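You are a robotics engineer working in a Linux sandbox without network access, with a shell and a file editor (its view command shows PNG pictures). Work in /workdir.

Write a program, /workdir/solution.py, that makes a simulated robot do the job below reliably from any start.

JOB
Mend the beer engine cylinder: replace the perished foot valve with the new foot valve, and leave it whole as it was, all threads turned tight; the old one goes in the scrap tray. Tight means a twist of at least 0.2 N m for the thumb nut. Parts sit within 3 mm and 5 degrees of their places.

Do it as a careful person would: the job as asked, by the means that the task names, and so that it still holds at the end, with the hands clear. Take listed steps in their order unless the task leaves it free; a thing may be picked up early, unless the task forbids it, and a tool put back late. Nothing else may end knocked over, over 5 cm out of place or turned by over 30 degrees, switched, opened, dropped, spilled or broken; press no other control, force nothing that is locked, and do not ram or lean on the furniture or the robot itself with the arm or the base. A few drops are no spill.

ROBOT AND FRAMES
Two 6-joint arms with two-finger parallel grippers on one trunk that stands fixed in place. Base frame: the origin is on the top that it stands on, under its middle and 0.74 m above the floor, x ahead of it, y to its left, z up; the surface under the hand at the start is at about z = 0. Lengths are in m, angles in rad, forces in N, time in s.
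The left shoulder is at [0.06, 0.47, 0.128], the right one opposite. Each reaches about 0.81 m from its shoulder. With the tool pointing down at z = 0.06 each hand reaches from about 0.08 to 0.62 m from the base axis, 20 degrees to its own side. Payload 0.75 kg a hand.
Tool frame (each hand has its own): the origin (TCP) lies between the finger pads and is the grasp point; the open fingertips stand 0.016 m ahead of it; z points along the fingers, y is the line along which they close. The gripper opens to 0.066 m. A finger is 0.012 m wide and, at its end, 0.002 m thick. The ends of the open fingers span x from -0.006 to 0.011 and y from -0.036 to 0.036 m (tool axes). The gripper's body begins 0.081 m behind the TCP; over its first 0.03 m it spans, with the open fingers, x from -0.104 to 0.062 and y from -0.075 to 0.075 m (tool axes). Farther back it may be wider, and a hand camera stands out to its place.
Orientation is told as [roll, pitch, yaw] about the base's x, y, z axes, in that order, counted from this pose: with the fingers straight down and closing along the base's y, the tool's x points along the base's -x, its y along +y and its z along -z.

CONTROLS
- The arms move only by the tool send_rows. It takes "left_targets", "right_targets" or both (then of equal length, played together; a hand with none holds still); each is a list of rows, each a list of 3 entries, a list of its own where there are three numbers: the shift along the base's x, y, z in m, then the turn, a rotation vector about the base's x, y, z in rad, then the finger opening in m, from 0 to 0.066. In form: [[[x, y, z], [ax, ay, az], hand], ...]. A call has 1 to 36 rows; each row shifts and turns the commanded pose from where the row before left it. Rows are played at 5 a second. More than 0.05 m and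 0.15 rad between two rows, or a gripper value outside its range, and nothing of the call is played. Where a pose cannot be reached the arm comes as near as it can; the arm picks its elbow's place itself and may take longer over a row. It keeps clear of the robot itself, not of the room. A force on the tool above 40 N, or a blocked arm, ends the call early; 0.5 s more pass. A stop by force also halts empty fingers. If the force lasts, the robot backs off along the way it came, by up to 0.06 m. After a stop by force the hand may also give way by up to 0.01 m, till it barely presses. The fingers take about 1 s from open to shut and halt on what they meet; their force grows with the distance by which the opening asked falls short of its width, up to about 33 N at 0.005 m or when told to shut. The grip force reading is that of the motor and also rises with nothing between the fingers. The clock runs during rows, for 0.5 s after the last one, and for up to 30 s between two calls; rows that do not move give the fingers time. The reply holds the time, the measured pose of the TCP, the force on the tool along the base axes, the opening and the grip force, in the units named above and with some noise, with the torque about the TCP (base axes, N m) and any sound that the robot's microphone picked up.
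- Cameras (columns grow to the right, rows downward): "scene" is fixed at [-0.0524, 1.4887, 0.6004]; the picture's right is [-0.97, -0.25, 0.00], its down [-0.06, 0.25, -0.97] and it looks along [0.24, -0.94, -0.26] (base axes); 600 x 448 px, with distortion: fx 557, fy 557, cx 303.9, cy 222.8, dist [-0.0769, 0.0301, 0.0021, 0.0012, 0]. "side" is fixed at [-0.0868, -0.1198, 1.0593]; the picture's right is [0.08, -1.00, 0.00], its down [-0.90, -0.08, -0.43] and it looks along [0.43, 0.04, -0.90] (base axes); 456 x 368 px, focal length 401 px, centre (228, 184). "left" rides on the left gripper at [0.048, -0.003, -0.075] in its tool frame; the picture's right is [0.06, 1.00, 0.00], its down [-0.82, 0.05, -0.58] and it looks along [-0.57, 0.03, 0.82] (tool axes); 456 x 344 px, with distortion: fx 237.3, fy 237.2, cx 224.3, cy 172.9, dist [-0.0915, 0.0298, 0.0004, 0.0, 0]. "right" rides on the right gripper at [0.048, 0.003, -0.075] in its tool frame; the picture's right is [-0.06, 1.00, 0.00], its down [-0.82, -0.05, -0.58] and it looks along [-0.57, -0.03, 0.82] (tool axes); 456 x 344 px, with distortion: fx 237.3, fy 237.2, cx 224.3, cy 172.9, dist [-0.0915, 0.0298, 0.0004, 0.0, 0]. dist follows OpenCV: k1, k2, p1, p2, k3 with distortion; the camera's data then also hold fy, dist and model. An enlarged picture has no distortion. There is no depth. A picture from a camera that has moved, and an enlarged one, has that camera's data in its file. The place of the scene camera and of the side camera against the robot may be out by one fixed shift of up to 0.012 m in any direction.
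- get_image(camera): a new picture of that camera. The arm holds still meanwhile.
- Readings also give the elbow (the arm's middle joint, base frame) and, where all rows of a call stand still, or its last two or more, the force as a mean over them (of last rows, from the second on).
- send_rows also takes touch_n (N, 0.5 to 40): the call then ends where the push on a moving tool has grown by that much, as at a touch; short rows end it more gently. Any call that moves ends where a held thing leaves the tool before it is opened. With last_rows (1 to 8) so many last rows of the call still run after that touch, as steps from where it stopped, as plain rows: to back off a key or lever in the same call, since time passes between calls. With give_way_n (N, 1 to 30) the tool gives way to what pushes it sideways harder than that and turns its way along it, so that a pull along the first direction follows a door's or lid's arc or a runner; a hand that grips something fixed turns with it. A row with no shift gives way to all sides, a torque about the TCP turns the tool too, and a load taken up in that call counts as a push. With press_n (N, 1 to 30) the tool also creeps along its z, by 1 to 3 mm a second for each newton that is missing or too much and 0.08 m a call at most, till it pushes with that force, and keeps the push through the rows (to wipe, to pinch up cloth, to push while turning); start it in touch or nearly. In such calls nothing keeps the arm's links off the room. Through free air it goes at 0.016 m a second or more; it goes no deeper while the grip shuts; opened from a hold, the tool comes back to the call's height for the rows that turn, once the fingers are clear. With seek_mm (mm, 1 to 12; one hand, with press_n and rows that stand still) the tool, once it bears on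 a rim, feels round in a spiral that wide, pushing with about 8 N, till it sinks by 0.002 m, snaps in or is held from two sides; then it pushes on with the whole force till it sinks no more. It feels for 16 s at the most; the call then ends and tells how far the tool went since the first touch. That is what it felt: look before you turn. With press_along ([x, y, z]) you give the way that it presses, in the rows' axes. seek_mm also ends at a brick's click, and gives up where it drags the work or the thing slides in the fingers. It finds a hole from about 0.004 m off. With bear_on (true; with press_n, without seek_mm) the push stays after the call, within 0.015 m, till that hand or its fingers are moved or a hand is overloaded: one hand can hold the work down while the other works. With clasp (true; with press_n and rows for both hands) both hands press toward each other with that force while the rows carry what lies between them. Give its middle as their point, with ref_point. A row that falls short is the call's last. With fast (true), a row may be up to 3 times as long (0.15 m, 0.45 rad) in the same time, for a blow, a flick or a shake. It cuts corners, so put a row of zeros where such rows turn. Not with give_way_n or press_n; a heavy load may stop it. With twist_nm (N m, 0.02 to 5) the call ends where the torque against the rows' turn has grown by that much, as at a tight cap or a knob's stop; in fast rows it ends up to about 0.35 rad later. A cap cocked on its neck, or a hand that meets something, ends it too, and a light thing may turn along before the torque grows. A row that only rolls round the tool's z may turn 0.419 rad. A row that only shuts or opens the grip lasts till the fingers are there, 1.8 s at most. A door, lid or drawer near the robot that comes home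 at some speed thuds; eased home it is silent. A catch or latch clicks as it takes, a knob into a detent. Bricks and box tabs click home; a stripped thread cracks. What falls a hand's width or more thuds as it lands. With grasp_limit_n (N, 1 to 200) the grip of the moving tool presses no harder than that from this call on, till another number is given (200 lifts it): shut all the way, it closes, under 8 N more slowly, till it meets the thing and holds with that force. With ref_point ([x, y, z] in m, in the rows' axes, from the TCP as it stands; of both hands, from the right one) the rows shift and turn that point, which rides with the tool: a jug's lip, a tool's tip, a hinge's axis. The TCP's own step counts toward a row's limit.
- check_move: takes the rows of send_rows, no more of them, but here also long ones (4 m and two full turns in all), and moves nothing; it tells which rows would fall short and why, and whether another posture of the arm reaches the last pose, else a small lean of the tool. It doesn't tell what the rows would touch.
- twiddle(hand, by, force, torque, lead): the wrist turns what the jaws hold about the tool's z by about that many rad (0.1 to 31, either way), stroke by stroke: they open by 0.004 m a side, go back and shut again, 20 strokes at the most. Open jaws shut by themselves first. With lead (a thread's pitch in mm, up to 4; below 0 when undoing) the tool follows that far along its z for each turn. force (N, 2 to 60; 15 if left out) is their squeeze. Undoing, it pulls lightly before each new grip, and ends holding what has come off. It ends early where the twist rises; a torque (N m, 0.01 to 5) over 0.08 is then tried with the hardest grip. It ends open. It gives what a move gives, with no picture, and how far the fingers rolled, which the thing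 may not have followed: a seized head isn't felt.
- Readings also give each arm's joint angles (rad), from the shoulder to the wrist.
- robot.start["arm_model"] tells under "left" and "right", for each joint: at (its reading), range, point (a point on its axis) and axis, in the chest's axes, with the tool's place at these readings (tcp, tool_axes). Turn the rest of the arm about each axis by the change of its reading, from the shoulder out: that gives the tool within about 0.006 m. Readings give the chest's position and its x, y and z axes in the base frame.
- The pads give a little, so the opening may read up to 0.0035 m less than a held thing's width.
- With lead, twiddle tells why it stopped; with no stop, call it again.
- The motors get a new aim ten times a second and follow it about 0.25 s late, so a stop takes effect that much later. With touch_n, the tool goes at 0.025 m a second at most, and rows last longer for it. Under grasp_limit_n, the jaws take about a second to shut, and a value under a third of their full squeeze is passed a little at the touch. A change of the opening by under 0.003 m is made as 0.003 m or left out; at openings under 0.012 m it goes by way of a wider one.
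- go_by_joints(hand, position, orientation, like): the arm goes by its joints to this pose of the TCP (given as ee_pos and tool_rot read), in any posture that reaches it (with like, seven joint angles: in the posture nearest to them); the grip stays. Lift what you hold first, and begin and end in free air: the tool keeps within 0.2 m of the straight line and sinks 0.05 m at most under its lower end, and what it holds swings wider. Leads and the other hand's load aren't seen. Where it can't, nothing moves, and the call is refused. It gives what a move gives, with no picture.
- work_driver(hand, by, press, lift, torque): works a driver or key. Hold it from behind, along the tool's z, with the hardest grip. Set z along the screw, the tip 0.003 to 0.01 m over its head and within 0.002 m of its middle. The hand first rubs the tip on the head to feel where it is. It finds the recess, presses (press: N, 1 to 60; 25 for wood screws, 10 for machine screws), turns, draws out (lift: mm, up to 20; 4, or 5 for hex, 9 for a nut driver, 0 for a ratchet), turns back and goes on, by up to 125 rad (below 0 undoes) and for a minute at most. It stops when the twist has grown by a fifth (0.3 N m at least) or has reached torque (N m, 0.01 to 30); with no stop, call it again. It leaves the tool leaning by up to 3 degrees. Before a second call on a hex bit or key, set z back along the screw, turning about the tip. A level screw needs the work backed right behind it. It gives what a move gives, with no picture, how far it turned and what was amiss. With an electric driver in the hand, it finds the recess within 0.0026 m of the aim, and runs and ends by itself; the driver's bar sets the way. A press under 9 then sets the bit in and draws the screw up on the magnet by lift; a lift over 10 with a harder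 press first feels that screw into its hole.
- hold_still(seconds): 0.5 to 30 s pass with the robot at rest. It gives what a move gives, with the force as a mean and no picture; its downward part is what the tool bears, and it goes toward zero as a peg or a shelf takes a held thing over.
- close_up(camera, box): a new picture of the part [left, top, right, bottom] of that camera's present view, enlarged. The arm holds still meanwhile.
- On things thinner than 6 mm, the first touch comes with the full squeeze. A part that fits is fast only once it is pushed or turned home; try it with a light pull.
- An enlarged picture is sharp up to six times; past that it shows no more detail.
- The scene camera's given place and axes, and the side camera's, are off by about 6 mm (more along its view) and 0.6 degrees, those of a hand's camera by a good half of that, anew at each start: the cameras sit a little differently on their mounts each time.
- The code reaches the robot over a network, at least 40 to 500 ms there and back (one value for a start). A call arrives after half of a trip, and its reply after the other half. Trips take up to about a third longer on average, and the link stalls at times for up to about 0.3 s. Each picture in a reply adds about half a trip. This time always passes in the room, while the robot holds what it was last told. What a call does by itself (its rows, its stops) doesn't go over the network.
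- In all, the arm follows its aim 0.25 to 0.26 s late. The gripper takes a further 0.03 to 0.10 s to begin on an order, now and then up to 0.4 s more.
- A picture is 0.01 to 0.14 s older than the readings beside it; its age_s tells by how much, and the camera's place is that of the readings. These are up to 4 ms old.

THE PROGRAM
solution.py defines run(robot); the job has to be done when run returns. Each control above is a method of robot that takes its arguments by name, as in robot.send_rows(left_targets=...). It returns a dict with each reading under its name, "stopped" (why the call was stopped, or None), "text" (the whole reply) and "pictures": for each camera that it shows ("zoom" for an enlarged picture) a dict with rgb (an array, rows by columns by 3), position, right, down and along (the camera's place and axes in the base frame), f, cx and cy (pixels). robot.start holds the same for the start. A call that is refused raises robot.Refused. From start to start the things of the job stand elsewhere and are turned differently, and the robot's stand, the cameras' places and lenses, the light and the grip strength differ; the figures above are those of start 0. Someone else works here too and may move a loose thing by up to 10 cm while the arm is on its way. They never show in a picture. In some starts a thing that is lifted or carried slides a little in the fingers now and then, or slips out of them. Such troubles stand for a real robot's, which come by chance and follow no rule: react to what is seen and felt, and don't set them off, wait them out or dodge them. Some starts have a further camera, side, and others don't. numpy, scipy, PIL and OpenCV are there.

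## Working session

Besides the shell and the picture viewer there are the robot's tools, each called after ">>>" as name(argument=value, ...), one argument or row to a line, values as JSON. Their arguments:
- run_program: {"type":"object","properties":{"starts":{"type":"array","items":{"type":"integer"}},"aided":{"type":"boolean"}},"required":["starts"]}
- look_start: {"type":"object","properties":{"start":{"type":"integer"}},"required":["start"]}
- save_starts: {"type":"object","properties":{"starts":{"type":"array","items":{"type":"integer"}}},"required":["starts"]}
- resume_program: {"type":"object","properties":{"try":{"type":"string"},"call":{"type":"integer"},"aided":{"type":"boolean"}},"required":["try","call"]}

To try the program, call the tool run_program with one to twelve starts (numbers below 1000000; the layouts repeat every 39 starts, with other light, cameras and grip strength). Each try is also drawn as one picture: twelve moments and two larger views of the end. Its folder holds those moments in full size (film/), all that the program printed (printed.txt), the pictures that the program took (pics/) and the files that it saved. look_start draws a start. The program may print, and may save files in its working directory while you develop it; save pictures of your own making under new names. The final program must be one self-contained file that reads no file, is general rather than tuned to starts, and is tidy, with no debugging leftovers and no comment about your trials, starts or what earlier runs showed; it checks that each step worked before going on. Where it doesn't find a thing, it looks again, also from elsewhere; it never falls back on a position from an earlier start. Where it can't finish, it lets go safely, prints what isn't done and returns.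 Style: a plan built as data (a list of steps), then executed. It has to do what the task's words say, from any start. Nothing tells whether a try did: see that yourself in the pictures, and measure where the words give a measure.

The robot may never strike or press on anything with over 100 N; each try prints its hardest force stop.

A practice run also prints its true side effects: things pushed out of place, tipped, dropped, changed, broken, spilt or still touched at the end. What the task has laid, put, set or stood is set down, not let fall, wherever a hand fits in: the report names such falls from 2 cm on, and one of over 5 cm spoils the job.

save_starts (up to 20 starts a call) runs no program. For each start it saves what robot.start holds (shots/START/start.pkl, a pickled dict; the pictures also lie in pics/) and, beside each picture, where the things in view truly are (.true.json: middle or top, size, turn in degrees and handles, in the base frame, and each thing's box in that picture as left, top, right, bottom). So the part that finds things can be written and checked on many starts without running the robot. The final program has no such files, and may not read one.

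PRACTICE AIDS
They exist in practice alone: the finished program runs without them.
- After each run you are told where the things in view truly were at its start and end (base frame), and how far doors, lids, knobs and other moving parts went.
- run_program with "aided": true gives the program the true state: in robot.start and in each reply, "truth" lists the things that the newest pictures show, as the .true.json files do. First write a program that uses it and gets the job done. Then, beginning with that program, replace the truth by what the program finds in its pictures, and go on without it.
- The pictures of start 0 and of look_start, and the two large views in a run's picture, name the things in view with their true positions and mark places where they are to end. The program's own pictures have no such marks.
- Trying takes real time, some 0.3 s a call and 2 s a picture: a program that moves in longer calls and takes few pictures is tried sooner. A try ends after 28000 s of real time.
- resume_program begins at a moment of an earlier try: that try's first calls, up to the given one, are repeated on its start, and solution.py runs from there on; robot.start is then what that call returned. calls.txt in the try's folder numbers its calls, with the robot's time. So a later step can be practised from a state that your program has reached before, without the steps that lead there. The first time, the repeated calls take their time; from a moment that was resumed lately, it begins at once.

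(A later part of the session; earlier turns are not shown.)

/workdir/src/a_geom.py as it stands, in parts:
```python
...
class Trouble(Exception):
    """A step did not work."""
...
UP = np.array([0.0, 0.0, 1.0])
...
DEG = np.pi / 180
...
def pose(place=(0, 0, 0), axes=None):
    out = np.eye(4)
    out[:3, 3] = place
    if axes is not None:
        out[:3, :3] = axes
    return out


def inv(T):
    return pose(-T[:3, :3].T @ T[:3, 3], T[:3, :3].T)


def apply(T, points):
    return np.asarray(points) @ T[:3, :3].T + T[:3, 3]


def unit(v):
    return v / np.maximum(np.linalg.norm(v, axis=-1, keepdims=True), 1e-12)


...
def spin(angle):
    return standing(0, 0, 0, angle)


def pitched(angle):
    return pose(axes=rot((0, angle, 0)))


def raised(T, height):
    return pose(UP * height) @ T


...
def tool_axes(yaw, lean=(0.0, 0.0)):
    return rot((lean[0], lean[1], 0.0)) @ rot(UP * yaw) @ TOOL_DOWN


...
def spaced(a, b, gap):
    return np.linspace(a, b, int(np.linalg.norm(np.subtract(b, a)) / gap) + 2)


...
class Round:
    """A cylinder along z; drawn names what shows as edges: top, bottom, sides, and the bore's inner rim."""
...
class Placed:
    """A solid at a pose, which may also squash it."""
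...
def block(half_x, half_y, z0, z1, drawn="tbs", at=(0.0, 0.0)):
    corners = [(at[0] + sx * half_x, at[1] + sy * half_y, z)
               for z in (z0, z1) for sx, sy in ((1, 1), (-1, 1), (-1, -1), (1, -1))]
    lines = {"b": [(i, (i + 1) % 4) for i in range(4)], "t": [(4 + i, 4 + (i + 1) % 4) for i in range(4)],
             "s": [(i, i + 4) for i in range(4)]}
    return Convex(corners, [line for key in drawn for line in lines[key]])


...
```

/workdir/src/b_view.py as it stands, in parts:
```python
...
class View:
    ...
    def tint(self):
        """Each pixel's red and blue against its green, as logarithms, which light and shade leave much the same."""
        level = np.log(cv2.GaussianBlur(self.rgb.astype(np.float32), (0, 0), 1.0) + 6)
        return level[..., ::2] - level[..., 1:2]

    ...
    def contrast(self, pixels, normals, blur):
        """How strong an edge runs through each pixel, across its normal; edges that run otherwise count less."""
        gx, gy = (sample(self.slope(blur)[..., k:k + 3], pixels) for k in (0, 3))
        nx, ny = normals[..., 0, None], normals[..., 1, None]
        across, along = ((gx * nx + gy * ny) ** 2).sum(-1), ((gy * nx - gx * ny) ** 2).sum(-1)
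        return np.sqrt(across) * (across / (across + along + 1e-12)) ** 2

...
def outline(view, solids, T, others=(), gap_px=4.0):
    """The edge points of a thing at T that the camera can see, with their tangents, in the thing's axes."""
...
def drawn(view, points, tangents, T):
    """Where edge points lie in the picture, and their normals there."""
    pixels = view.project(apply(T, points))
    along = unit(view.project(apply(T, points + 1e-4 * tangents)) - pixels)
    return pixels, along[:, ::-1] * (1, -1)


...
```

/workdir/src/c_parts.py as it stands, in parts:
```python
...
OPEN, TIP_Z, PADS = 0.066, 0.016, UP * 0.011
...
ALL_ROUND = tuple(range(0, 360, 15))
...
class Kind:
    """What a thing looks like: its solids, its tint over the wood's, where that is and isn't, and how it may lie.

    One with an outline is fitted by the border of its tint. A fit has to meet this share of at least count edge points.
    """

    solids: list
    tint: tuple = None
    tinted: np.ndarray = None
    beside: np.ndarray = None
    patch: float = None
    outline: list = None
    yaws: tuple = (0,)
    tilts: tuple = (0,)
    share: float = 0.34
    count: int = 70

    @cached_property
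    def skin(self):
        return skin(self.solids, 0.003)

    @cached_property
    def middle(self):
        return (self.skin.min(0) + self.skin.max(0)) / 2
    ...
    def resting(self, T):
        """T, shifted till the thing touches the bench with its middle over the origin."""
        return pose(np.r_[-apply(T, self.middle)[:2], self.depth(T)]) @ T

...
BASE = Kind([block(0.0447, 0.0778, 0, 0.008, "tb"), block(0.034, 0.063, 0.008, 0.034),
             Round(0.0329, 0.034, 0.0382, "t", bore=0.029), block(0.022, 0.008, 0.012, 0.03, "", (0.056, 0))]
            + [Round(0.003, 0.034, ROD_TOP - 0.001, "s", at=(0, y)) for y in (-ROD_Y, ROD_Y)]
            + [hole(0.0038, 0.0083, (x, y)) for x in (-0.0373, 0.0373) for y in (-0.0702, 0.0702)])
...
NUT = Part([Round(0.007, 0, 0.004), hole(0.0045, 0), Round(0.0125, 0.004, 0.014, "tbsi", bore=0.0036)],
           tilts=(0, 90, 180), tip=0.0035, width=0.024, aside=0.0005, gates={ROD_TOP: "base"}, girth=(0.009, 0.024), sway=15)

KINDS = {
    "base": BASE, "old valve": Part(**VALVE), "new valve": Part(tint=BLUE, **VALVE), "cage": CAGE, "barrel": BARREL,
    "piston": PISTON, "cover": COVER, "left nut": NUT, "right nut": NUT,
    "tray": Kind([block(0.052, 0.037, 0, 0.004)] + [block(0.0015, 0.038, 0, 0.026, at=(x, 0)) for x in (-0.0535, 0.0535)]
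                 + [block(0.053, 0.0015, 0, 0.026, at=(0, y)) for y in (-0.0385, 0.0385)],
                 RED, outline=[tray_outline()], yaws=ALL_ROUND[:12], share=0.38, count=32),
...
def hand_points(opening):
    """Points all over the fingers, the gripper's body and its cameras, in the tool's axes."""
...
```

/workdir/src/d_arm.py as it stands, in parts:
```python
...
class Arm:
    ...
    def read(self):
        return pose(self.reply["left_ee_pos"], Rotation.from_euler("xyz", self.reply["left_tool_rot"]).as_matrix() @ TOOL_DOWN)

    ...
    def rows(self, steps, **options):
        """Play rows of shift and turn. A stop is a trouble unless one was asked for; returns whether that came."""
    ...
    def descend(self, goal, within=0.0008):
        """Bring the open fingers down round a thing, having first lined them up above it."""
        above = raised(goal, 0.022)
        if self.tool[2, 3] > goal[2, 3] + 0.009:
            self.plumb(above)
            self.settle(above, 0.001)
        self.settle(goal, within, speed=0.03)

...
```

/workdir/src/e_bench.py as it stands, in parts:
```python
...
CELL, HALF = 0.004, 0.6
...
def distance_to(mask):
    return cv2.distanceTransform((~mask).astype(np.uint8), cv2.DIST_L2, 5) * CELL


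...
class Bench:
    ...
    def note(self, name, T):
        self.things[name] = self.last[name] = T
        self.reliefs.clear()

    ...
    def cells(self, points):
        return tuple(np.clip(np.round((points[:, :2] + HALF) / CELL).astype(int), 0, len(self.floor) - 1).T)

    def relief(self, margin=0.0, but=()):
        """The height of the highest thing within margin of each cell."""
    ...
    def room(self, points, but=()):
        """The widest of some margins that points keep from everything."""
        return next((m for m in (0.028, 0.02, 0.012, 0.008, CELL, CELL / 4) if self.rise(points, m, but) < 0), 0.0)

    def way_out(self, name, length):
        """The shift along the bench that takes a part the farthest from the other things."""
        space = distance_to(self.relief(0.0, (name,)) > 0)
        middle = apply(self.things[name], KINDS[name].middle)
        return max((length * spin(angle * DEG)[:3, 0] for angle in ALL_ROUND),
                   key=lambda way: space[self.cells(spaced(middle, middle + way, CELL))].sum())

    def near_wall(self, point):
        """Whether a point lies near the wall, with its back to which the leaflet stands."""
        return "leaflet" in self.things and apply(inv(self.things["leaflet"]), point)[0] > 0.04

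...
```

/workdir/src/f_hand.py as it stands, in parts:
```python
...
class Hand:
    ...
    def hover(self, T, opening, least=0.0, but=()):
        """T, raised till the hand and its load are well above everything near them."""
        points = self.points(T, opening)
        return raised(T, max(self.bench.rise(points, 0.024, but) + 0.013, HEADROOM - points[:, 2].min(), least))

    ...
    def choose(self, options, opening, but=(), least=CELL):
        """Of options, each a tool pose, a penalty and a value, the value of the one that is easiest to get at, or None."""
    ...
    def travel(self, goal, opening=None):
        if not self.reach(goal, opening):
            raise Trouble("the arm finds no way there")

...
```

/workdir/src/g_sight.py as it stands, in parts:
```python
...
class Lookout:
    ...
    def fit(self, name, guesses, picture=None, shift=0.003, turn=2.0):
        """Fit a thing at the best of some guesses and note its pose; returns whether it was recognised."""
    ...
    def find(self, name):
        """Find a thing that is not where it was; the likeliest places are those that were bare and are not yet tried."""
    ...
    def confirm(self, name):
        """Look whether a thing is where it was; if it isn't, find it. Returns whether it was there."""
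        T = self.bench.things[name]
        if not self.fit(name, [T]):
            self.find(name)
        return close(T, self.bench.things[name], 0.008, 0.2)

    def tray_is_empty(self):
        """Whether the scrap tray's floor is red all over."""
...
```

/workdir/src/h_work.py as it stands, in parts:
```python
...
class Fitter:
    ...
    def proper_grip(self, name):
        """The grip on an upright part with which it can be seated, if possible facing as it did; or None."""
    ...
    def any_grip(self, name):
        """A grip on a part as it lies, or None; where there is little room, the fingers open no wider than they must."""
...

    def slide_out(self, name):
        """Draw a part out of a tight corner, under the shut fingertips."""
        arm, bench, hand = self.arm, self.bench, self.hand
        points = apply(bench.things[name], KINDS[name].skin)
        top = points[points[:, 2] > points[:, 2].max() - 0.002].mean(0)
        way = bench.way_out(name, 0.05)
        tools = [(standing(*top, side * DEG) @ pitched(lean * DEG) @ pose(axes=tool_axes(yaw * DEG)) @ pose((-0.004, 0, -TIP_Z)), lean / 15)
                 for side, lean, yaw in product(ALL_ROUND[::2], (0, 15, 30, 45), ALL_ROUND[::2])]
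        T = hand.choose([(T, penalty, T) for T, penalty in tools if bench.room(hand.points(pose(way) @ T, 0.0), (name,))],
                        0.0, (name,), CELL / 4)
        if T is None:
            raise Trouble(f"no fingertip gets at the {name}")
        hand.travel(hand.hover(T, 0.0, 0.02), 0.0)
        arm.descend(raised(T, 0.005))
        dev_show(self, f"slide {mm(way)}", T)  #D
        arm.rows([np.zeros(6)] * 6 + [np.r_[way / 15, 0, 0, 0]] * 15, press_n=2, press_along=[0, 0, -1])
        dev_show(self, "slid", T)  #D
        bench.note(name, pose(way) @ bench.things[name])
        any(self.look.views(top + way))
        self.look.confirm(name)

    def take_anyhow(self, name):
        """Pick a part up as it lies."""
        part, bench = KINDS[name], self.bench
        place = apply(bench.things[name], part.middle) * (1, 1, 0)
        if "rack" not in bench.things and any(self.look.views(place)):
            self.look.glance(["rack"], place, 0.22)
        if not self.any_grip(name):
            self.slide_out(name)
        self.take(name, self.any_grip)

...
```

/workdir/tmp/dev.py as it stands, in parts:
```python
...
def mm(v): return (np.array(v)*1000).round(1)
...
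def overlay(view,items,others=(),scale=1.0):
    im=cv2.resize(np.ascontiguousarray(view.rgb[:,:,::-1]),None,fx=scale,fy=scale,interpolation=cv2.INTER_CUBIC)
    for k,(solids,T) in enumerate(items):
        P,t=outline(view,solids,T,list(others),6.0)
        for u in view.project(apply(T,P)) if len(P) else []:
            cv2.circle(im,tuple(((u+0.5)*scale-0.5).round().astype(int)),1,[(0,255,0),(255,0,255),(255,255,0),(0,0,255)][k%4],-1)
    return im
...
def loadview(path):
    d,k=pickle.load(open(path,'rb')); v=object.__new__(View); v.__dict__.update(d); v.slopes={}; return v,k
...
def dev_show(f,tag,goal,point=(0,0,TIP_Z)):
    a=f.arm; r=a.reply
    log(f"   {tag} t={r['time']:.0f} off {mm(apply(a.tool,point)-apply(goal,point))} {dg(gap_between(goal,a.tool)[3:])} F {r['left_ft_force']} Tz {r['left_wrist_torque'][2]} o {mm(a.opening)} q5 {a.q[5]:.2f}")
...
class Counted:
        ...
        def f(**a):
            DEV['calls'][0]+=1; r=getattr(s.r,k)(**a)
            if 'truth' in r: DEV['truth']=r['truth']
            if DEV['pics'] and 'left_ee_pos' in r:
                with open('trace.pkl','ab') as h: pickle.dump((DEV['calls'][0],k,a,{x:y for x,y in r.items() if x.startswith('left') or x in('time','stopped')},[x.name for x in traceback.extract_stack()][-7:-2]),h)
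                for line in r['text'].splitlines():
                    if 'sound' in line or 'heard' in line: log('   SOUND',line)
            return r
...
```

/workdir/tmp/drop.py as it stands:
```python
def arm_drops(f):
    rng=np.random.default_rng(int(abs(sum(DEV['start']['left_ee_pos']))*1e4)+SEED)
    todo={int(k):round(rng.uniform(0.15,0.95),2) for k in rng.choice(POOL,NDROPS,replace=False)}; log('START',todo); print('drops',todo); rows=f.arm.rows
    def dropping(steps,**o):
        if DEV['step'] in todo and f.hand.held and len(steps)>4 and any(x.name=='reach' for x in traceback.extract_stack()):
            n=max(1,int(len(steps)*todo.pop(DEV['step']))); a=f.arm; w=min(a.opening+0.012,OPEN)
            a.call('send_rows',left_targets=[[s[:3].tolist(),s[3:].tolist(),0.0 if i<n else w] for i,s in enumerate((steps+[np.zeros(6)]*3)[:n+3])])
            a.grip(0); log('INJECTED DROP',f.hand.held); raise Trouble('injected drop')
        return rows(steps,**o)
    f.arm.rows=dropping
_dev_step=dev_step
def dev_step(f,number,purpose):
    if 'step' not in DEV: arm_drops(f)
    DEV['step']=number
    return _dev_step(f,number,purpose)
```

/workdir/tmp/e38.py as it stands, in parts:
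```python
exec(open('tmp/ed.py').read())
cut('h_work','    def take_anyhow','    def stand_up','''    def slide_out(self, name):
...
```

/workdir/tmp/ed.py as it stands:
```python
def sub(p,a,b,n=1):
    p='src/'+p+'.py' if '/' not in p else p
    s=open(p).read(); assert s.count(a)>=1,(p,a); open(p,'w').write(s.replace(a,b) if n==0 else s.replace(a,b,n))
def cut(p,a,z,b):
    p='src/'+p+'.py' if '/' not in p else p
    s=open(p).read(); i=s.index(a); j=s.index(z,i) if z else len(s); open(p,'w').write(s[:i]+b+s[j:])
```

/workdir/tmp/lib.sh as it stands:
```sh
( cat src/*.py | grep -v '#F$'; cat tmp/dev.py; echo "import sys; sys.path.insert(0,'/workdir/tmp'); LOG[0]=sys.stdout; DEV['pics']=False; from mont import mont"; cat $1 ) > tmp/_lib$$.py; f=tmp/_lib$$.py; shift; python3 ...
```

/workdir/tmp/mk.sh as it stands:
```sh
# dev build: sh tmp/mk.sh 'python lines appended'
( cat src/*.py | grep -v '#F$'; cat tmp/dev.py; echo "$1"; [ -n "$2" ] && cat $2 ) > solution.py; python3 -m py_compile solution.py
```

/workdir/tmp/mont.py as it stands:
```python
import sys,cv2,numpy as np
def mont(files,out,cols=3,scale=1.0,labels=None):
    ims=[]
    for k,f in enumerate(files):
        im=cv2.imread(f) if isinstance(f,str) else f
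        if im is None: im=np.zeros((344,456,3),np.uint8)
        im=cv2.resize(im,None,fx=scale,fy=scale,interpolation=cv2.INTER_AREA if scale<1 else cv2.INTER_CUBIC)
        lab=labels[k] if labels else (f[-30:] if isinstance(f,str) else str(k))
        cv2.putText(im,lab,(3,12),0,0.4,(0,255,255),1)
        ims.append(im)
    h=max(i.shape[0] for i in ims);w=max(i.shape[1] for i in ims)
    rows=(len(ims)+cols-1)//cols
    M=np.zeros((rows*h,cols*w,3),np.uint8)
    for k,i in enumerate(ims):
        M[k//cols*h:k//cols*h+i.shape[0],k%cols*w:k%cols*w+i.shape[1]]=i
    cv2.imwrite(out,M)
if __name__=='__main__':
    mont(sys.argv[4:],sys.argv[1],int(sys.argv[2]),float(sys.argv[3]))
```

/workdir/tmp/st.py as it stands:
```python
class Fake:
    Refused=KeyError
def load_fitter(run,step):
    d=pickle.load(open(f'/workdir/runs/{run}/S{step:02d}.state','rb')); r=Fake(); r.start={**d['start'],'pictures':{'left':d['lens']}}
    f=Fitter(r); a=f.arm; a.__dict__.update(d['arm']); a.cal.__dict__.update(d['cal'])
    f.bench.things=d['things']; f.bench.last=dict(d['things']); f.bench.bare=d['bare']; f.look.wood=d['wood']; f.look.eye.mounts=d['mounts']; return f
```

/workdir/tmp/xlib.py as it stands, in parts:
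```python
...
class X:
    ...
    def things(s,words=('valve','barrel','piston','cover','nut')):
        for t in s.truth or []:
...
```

View /workdir/tmp/m.png

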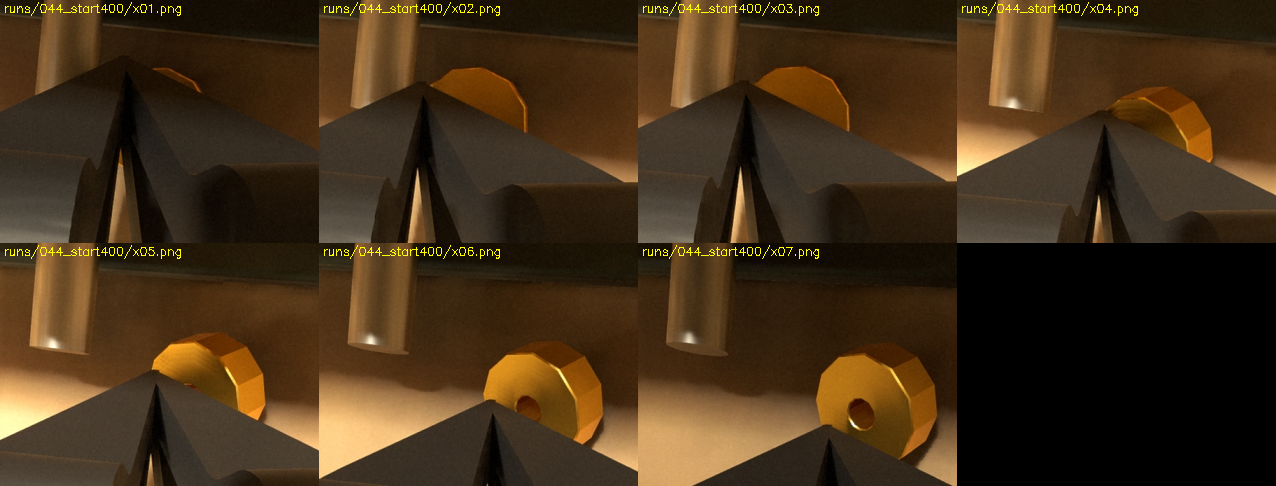

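```bash
cd /workdir && cat > tmp/e39.py <<'EOF'
exec(open('tmp/ed.py').read())
cut('h_work','    def slide_out','    def take_anyhow','''    def slide_out(self, name):
        """Draw a part out of a tight corner, with the shut fingertips bearing on the far side of its top."""
        arm, bench, hand = self.arm, self.bench, self.hand
        points, way = apply(bench.things[name], KINDS[name].skin), bench.way_out(name, 0.05)
        top, options = points[(points @ (UP - 3 * way)).argmax()] + 0.05 * way, []
        for side, lean, yaw in product(ALL_ROUND[::2], (0, 15, 30, 45), ALL_ROUND[::2]):
            T = spin(side * DEG) @ pitched(lean * DEG) @ pose(axes=tool_axes(yaw * DEG))
            tips = apply(T, hand_points(0.0))
            T = pose(top - tips[tips[:, 2].argmin()]) @ T
            if bench.room(hand.points(pose(way) @ T, 0.0), (name,)):
                options.append((T, lean / 15, T))
        T = hand.choose(options, 0.0, (name,), CELL / 4)
        if T is None:
            raise Trouble(f"no fingertip gets at the {name}")
        hand.travel(hand.hover(T, 0.0, 0.02), 0.0)
        arm.descend(raised(T, 0.001))
        dev_show(self, f"slide {mm(way)}", T)  #D
        arm.rows([np.zeros(6)] * 4 + [np.r_[way / 20, 0, 0, 0]] * 20, press_n=2, press_along=[0, 0, -1])
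        dev_show(self, "slid", T)  #D
        bench.note(name, pose(way / 2) @ bench.things[name])
        self.look.find(name)

''')
sub('c_parts','tilts=(0, 90, 180), tip=0.0035','tilts=(0, 36, 90, 180), tip=0.0035')
EOF
python3 tmp/e39.py; cat > tmp/x2.py <<'EOF'
RESUME=("041_start400",3); LAST=4
def h(f):
    f.bench.last=dict(f.bench.things); f.bench.note("right nut",pose((.0667,.0193,-.0006))); f.look.landmark=BASE.solids; f.arm.asked=OPEN
HOOKS={3:h}
EOF
sh tmp/mk.sh '' tmp/x2.py
```

```text
(no output)
```

>>> resume_program(
  try="041_start400",
  call=183,
)

```text
start 400: the program ran to its end; ended at 326 s after 24 calls; force stops 0; side effects: none; picture: runs/045_start400/film.png
truly, at the start (base frame, m): foot valve middle [0.373, 0.349, 0.017], turned -88.0 degrees; valve cage middle [0.303, 0.171, 0.047], turned -84.0 degrees; steel barrel middle [0.303, 0.171, 0.097], turned -84.0 degrees; piston middle [0.303, 0.171, 0.136], turned -84.0 degrees; top cover middle [0.303, 0.171, 0.165], turned -84.0 degrees; thumb nut middle [0.298, 0.221, 0.172], turned -84.0 degrees; thumb nut middle [0.309, 0.121, 0.172], turned -84.0 degrees; scrap tray top [0.429, -0.028, 0.004], turned -156.0 degrees; tasting glass middle [0.353, -0.634, 0.035], turned 96.0 degrees; tasting glass middle [0.44, -0.624, 0.035], turned 96.0 degrees; coil spring middle [0.365, -0.225, 0.037], turned 96.0 degrees; tasting glass middle [0.528, -0.614, 0.035], turned 96.0 degrees; valve spindle middle [0.422, -0.218, 0.043], turned 96.0 degrees; sealing ring middle [0.358, -0.167, 0.033], turned 96.0 degrees; red miniature middle [0.536, -0.699, 0.053], turned -84.0 degrees; measure badge middle [0.416, -0.163, 0.022], turned -84.0 degrees
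truly, at the end (base frame, m): foot valve middle [0.373, 0.349, 0.017], turned -88.0 degrees; valve cage middle [0.303, 0.171, 0.047], turned -84.0 degrees; steel barrel middle [0.303, 0.171, 0.098], turned -84.0 degrees; piston middle [0.303, 0.171, 0.136], turned -84.0 degrees; top cover middle [0.303, 0.171, 0.165], turned -84.0 degrees; thumb nut middle [0.164, 0.156, 0.007], turned 56.0 degrees; thumb nut middle [0.367, 0.198, 0.007], turned 122.0 degrees; scrap tray top [0.429, -0.028, 0.004], turned -156.0 degrees; tasting glass middle [0.353, -0.634, 0.035], turned 96.0 degrees; tasting glass middle [0.44, -0.624, 0.035], turned 96.0 degrees; coil spring middle [0.365, -0.225, 0.037], turned 96.0 degrees; tasting glass middle [0.528, -0.614, 0.035], turned 96.0 degrees; valve spindle middle [0.422, -0.218, 0.043], turned 96.0 degrees; sealing ring middle [0.358, -0.167, 0.033], turned 96.0 degrees; red miniature middle [0.536, -0.699, 0.053], turned -84.0 degrees; measure badge middle [0.416, -0.163, 0.022], turned -84.0 degrees
Trouble while trying to take off the right nut: no fingertip gets at the right nut
Trouble while trying to take off the right nut: no fingertip gets at the right nut
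Trouble while trying to take off the right nut: no fingertip gets at the right nut
Trouble while trying to take off the right nut: no fingertip gets at the right nut
Trouble while trying to take off the right nut: no fingertip gets at the right nut
Trouble while trying to take off the right nut: no fingertip gets at the right nut
Trouble while trying to take off the right nut: no fingertip gets at the right nut
Trouble while trying to take off the right nut: no fingertip gets at the right nut
Not done: take off the right nut; take off the cover; take out the piston; take off the barrel; take out the valve cage; put the perished valve in the scrap tray; fit the new valve; put back the valve cage; put back the barrel; put back the piston; put back the cover; run the left nut down; run the right nut down; tighten the nuts; make sure that the cylinder is whole; make sure that the perished valve is in the scrap tray; take the hand clear
```

```bash
cd /workdir && d=$(ls -d runs/*_start400 | tail -1); grep -v "rack\|glance" $d/log.txt | cut -c1-190 | head -50
```

```text
STEP 3 take off the right nut t=286 call 119 cpu 0
TROUBLE no fingertip gets at the right nut t 291.5 call 125 at [ 19.3  77.7 199.4] ['unscrew:1901', 'park:1778', 'stand_up:1767', 'take_anyhow:1758', 'slide_out:1742']
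TROUBLE no fingertip gets at the right nut t 300.3 call 128 at [-193.8  109.8  211.4] ['unscrew:1901', 'park:1778', 'stand_up:1767', 'take_anyhow:1758', 'slide_out:1742']
TROUBLE no fingertip gets at the right nut t 303.6 call 130 at [-194.   111.7  197.9] ['unscrew:1901', 'park:1778', 'stand_up:1767', 'take_anyhow:1758', 'slide_out:1742']
TROUBLE no fingertip gets at the right nut t 306.9 call 132 at [-196.1  108.1  193.7] ['unscrew:1901', 'park:1778', 'stand_up:1767', 'take_anyhow:1758', 'slide_out:1742']
TROUBLE no fingertip gets at the right nut t 310.2 call 134 at [-199.9   84.7  200. ] ['unscrew:1901', 'park:1778', 'stand_up:1767', 'take_anyhow:1758', 'slide_out:1742']
TROUBLE no fingertip gets at the right nut t 313.4 call 136 at [-207.7   85.3  204.4] ['unscrew:1901', 'park:1778', 'stand_up:1767', 'take_anyhow:1758', 'slide_out:1742']
TROUBLE no fingertip gets at the right nut t 316.7 call 138 at [-219.2  100.8  198.6] ['unscrew:1901', 'park:1778', 'stand_up:1767', 'take_anyhow:1758', 'slide_out:1742']
TROUBLE no fingertip gets at the right nut t 321.1 call 142 at [-199.    79.5  196.2] ['unscrew:1901', 'park:1778', 'stand_up:1767', 'take_anyhow:1758', 'slide_out:1742']
```

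```bash
cd /workdir && cat > tmp/t47.py <<'EOF'
out=[]
from scipy.optimize import minimize
pics=[loadview(f'/workdir/runs/041_start400/{n}.pkl') for n in('035_right_nut','038_right_nut')]
def sp(p): return [Placed(Round(p[0],0.034,p[1],'ts'),pose((0,p[3],p[2]))@pitched(90*DEG))]
def cost(p):
    s=0
    for v,k in pics:
        T=inv(k['camera']); P,t=outline(v,sp(p),T); px,n=drawn(v,P,t,T); c=v.contrast(px,n,2.0); s+=(c**2/(c**2+0.03**2)).mean()
    return -s
best=min(((cost(p),p) for p in product((0.0055,0.006,0.0065,0.007),np.arange(0.066,0.079,0.002),np.arange(0.014,0.026,0.002),(-0.001,0,0.001))),key=lambda x:x[0]); print(best)
for i,(v,k) in enumerate(pics):
    v.rgb=np.clip(v.rgb*2.0,0,255).astype(np.uint8)
    cv2.imwrite(f'/tmp/s{i}.png',overlay(v,[(sp(best[1]),inv(k['camera']))])); out.append(f'/tmp/s{i}.png')
os.system('python3 tmp/mont.py tmp/m.png 3 1 '+' '.join(out))
EOF
sh tmp/lib.sh tmp/t47.py
```

```text
(np.float64(-1.8907212603856034), (0.0055, np.float64(0.066), np.float64(0.022), -0.001))
```

View /workdir/tmp/m.png

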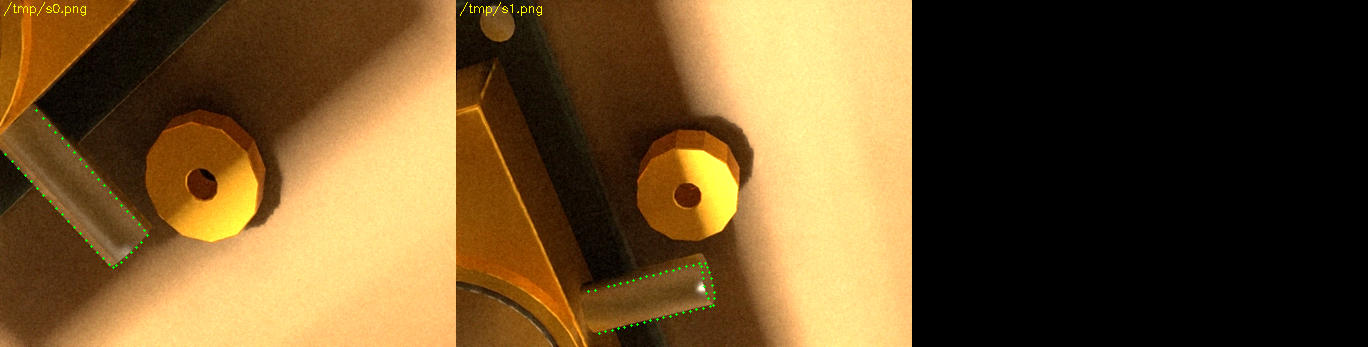

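```bash
cd /workdir && cat > tmp/e40.py <<'EOF'
exec(open('tmp/ed.py').read())
sub('c_parts','block(0.022, 0.008, 0.012, 0.03, "", (0.056, 0))]','Placed(Round(0.0065, 0.034, 0.066, ""), raised(pitched(90 * DEG), 0.022))]')
cut('h_work','    def slide_out','    def take_anyhow','''    def fingertip_on(self, name, way):
        """The tool's pose with the shut fingertips on a part's top, behind its middle for a shift this way; or None."""
        bench, options = self.bench, []
        points = apply(bench.things[name], KINDS[name].skin)
        rim = points[(points @ (UP - 0.15 * unit(way))).argmax()]
        for side, lean, yaw in product(ALL_ROUND[::2], (5, 18, 30, 45), ALL_ROUND[::2]):
            tool = spin(side * DEG) @ pitched(lean * DEG) @ pose(axes=tool_axes(yaw * DEG))
            tips = apply(tool, hand_points(0.0))
            for inset in (0.003, 0.007):
                T = pose(rim + inset * unit(way) - tips[tips[:, 2].argmin()]) @ tool
                if bench.room(self.hand.points(pose(way) @ T, 0.0), (name,)):
                    options.append((T, lean / 15 + 600 * inset, T))
        return self.hand.choose(options, 0.0, (name,), CELL / 4)

    def slide_out(self, name):
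        """Draw a part out of a tight corner, under the shut fingertips."""
        for way in self.bench.ways_out(name, 0.05):
            if (T := self.fingertip_on(name, way)) is not None:
                break
        else:
            raise Trouble(f"no fingertip gets at the {name}")
        self.hand.travel(self.hand.hover(T, 0.0, 0.02), 0.0)
        self.arm.descend(raised(T, 0.001))
        dev_show(self, f"slide {mm(way)}", T)  #D
        self.arm.rows([np.zeros(6)] * 4 + [np.r_[way / 20, 0, 0, 0]] * 20, press_n=2, press_along=[0, 0, -1])
        dev_show(self, "slid", T)  #D
        self.bench.note(name, pose(way / 2) @ self.bench.things[name])
        self.look.find(name)

''')
cut('e_bench','    def way_out','    def near_wall','''    def ways_out(self, name, length):
        """The shifts along the bench that take a part the farthest from the other things, the best first."""
        space = distance_to(self.relief(0.0, (name,)) > 0)
        middle = apply(self.things[name], KINDS[name].middle)
        return sorted((length * spin(angle * DEG)[:3, 0] for angle in ALL_ROUND[::2]),
                      key=lambda way: -space[self.cells(spaced(middle, middle + way, CELL))].mean())[:4]

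''')
EOF
python3 tmp/e40.py; cat > tmp/t48.py <<'EOF'
exec(open('/workdir/tmp/st.py').read())
def log(*a): pass
f=load_fitter('041_start400',3); b=f.bench; n='right nut'; tilt=float(sys.argv[1])
spots=[(58,y) for y in(-70,-45,-20,-10,0,10,20,30,45,70)]+[(66,19),(70,0)]+[(-58,y) for y in(-60,-30,0,30,60)]+[(x,s*91) for s in(-1,1) for x in(-30,0,30)]
for x,y in spots:
    b.note(n,pose((x/1e3,y/1e3,0))@NUT.resting(spin(1.0)@pitched(tilt*DEG))); t=time.time()
    r='proper' if f.proper_grip(n) else 'any' if f.any_grip(n) else next((f'slide {mm(w)}' for w in b.ways_out(n,0.05) if f.fingertip_on(n,w) is not None),'NONE')
    print(tilt,x,y,r,round(time.time()-t,1))
EOF
(sh tmp/lib.sh tmp/t48.py 0 > /tmp/a.txt &  sh tmp/lib.sh tmp/t48.py 36 > /tmp/b.txt; wait); paste /tmp/a.txt /tmp/b.txt
```

```text
0.0 58 -70 any 1.4	36.0 58 -70 any 1.3
0.0 58 -45 any 1.1	36.0 58 -45 slide [50.  0.  0.] 2.3
0.0 58 -20 slide [ 43.3 -25.    0. ] 3.2	36.0 58 -20 slide [ 43.3 -25.    0. ] 2.2
0.0 58 -10 slide [43.3 25.   0. ] 6.1	36.0 58 -10 slide [ 25.  -43.3   0. ] 2.0
0.0 58 0 any 1.1	36.0 58 0 NONE 5.3
0.0 58 10 slide [ 43.3 -25.    0. ] 6.8	36.0 58 10 any 0.9
0.0 58 20 slide [43.3 25.   0. ] 3.6	36.0 58 20 any 0.9
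0.0 58 30 any 2.2	36.0 58 30 any 0.9
0.0 58 45 any 1.0	36.0 58 45 any 0.9
0.0 58 70 any 1.0	36.0 58 70 any 0.4
0.0 66 19 any 1.0	36.0 66 19 any 0.4
0.0 70 0 any 0.9	36.0 70 0 any 0.4
0.0 -58 -60 any 1.0	36.0 -58 -60 any 0.5
0.0 -58 -30 any 1.0	36.0 -58 -30 any 0.5
0.0 -58 0 any 1.0	36.0 -58 0 any 0.7
0.0 -58 30 any 1.0	36.0 -58 30 any 0.6
0.0 -58 60 any 1.0	36.0 -58 60 any 0.5
0.0 -30 -91 any 1.0	36.0 -30 -91 any 0.4
0.0 0 -91 any 2.1	36.0 0 -91 any 1.1
0.0 30 -91 any 2.0	36.0 30 -91 any 1.3
0.0 -30 91 any 1.0	36.0 -30 91 any 0.4
0.0 0 91 any 1.0	36.0 0 91 any 0.5
0.0 30 91 any 1.0	36.0 30 91 any 0.5
```

```bash
cd /workdir && sed -i 's/f.arm.asked=OPEN$/f.arm.asked=OPEN; f.slide_out("right nut")/' tmp/x2.py && sh tmp/mk.sh '' tmp/x2.py
```

```text
(no output)
```

>>> resume_program(
  try="041_start400",
  call=183,
)

```text
start 400: the program ran to its end; ended at 379 s after 55 calls; force stops 0; side effects: none; picture: runs/046_start400/film.png
truly, at the start (base frame, m): foot valve middle [0.373, 0.349, 0.017], turned -88.0 degrees; valve cage middle [0.303, 0.171, 0.047], turned -84.0 degrees; steel barrel middle [0.303, 0.171, 0.097], turned -84.0 degrees; piston middle [0.303, 0.171, 0.136], turned -84.0 degrees; top cover middle [0.303, 0.171, 0.165], turned -84.0 degrees; thumb nut middle [0.298, 0.221, 0.172], turned -84.0 degrees; thumb nut middle [0.309, 0.121, 0.172], turned -84.0 degrees; scrap tray top [0.429, -0.028, 0.004], turned -156.0 degrees; tasting glass middle [0.353, -0.634, 0.035], turned 96.0 degrees; tasting glass middle [0.44, -0.624, 0.035], turned 96.0 degrees; coil spring middle [0.365, -0.225, 0.037], turned 96.0 degrees; tasting glass middle [0.528, -0.614, 0.035], turned 96.0 degrees; valve spindle middle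 [0.422, -0.218, 0.043], turned 96.0 degrees; sealing ring middle [0.358, -0.167, 0.033], turned 96.0 degrees; red miniature middle [0.536, -0.699, 0.053], turned -84.0 degrees; measure badge middle [0.416, -0.163, 0.022], turned -84.0 degrees
truly, at the end (base frame, m): foot valve middle [0.373, 0.349, 0.017], turned -88.0 degrees; valve cage middle [0.303, 0.171, 0.047], turned -84.0 degrees; steel barrel middle [0.303, 0.171, 0.098], turned -84.0 degrees; top cover middle [0.303, 0.171, 0.165], turned -84.0 degrees; thumb nut middle [0.164, 0.156, 0.007], turned 56.0 degrees; thumb nut middle [0.099, 0.181, 0.007], turned -157.0 degrees; scrap tray top [0.429, -0.028, 0.004], turned -156.0 degrees; tasting glass middle [0.353, -0.634, 0.035], turned 96.0 degrees; tasting glass middle [0.44, -0.624, 0.035], turned 96.0 degrees; coil spring middle [0.365, -0.225, 0.037], turned 96.0 degrees; tasting glass middle [0.528, -0.614, 0.035], turned 96.0 degrees; valve spindle middle [0.422, -0.218, 0.043], turned 96.0 degrees; scrap tray middle [0.429, -0.028, 0.013], turned -156.0 degrees; sealing ring middle [0.358, -0.167, 0.033], turned 96.0 degrees; red miniature middle [0.536, -0.699, 0.053], turned -84.0 degrees; measure badge middle [0.416, -0.163, 0.022], turned -84.0 degrees
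```

```bash
cd /workdir && d=$(ls -d runs/*_start400 | tail -1); grep -v "rack\|glance" $d/log.txt | cut -c1-170 | head -50
```

```text
STEP 3 take off the right nut t=286 call 119 cpu 0
   choose room 0.001 yaw 0.0 lean [ 0. 30.] at [68.1 17.1 26.7]
   slide [43.3 25.   0. ] t=299 off [-0.7 -0.2  2.5] [0.1 0.2 0.1] F [-8.3, 4.2, 20.3] Tz -0.02 o 0.0 q5 0.64
   slid t=305 off [45.7 18.7 -3.9] [ 1.4 -0.3  0.2] F [-6.3, 2.0, 2.3] Tz 0.09 o 0.0 q5 0.60
   find right nut
  [031_right_nut] share 0.72/0.67 n 132 d [-17.2  -9.5  -0.6] [  0.9  -0.4 -58.3] at [71.1 22.3 -0.5] tilt 1.0 yaw -58.3
  [032_right_nut] share 0.00/0.00 n 0 d [0. 0. 0.] [0. 0. 0.] at [71.1 22.3 -0.5] tilt 1.0 yaw -58.3
  [033_right_nut] share 0.77/0.72 n 130 d [-0.6 -1.  -0.8] [ 0.2 -0.2  0. ] at [70.5 21.2 -1.2] tilt 1.2 yaw -58.3
   choose room 0.008 yaw -148.3 lean [-21.3  34.7] at [74.5 23.7 20.1]
   choose room 0.008 yaw -148.3 lean [-21.3  34.7] at [74.5 23.7 20.1]
  [037_right_nut] share 0.00/0.00 n 0 d [0. 0. 0.] [0. 0. 0.] at [70.5 21.2 -1.2] tilt 1.2 yaw -58.3
   find right nut
  [038_right_nut] share 0.74/0.72 n 133 d [ 1.4  1.1 -0.4] [   3.     0.1 -122.8] at [71.8 22.3 -0.3] tilt 2.5 yaw -122.8
  [039_right_nut] share 0.00/0.00 n 0 d [0. 0. 0.] [0. 0. 0.] at [71.8 22.3 -0.3] tilt 2.5 yaw -122.8
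  [040_right_nut] share 0.79/0.77 n 131 d [-0.9 -0.3 -0.4] [-0.5  0.7 -0. ] at [70.9 22.  -0.7] tilt 1.6 yaw -122.8
   choose room 0.008 yaw -152.8 lean [-18.4  35.9] at [75.  24.1 20.1]
  [041_right_nut] share 0.55/0.48 n 263 d [ 0.6  0.6 -1.9] [-0.2  0.6  0. ] at [71.6 22.6 -2.6] tilt 1.0 yaw -122.8
   grip at t=362 off [-0.6  0.4 -1.3] [-0.   0.1 -0.4] F [1.3, -0.5, 0.4] Tz 0.01 o 42.0 q5 -2.33
   shut on right nut: 24.4
   choose room 0.028 yaw -75.3 lean [-40.6 -10.6] at [-201.3   36.8   20. ]
  [042_held] share 0.68/0.52 n 292 d [-1.5  0.1  0.7] [-0.1 -0.6  0.4] at [ 7.7  0.1 18.4] tilt 138.6 yaw 142.4
      [0.68 0.56 0.26 0.26]
   lowered t=375 off [-1.2 -0.9  0.1] [-0.3  0.   0.1] F [0.6, -1.7, 2.4] Tz -0.05 o 24.4 q5 2.55
   bears t=376 off [-1.6 -1.4 -0.1] [-0.4 -0.1 -0.4] F [0.7, 2.0, 6.2] Tz 0.0 o 24.4 q5 2.57
  [043_right_nut] share 0.53/0.45 n 275 d [-0.1 -0.3  0.2] [0.8 0.  0. ] at [-201.7   30.3    0.7] tilt 0.4 yaw -45.4
   choose room 0.02 yaw -135.4 lean [ 0. -0.] at [-202.1   30.    20.2]
STEP 4 take off the cover t=379 call 174 cpu 18
```

```bash
cd /workdir && cat > tmp/e41.py <<'EOF'
exec(open('tmp/ed.py').read())
sub('h_work','self.arm.descend(raised(T, 0.001))','self.arm.descend(raised(T, 0.003))')
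sub('h_work','''        if not self.any_grip(name):
            self.slide_out(name)
''','''        for _ in range(3):
            if self.any_grip(name):
                break
            self.slide_out(name)
''')
sub('h_work','"""Pick a part up as it lies."""','"""Pick a part up as it lies, minding the rack, which a leaning hand could meet."""')
sub('c_parts','''    tilts: tuple = (0,)
    share''','''    tilts: tuple = (0,)
    spins: tuple = (0, 180)
    share''')
sub('c_parts','''    One with an outline is fitted by the border of its tint. A fit has to meet this share of at least count edge points.
''','''    It looks the same after each of its spins. One with an outline is fitted by the border of its tint. A fit has to
    meet this share of at least count edge points.
''')
sub('g_sight','''        if not self.fit(name, [T]):
            self.find(name)
        return''','''        if not self.fit(name, [T]):
            self.find(name)
            alike = [self.bench.things[name] @ spin(angle * DEG) for angle in KINDS[name].spins]
            self.bench.note(name, max(alike, key=lambda found: found[:3, 0] @ T[:3, 0]))
        return''')
EOF
python3 tmp/e41.py; sh tmp/mk.sh 'LAST=4; SEED=5; POOL=[2,3]; NDROPS=2' tmp/drop.py; rm -rf runs/00* runs/01* runs/02*; cp -r src old/src_046
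```

```text
(no output)
```

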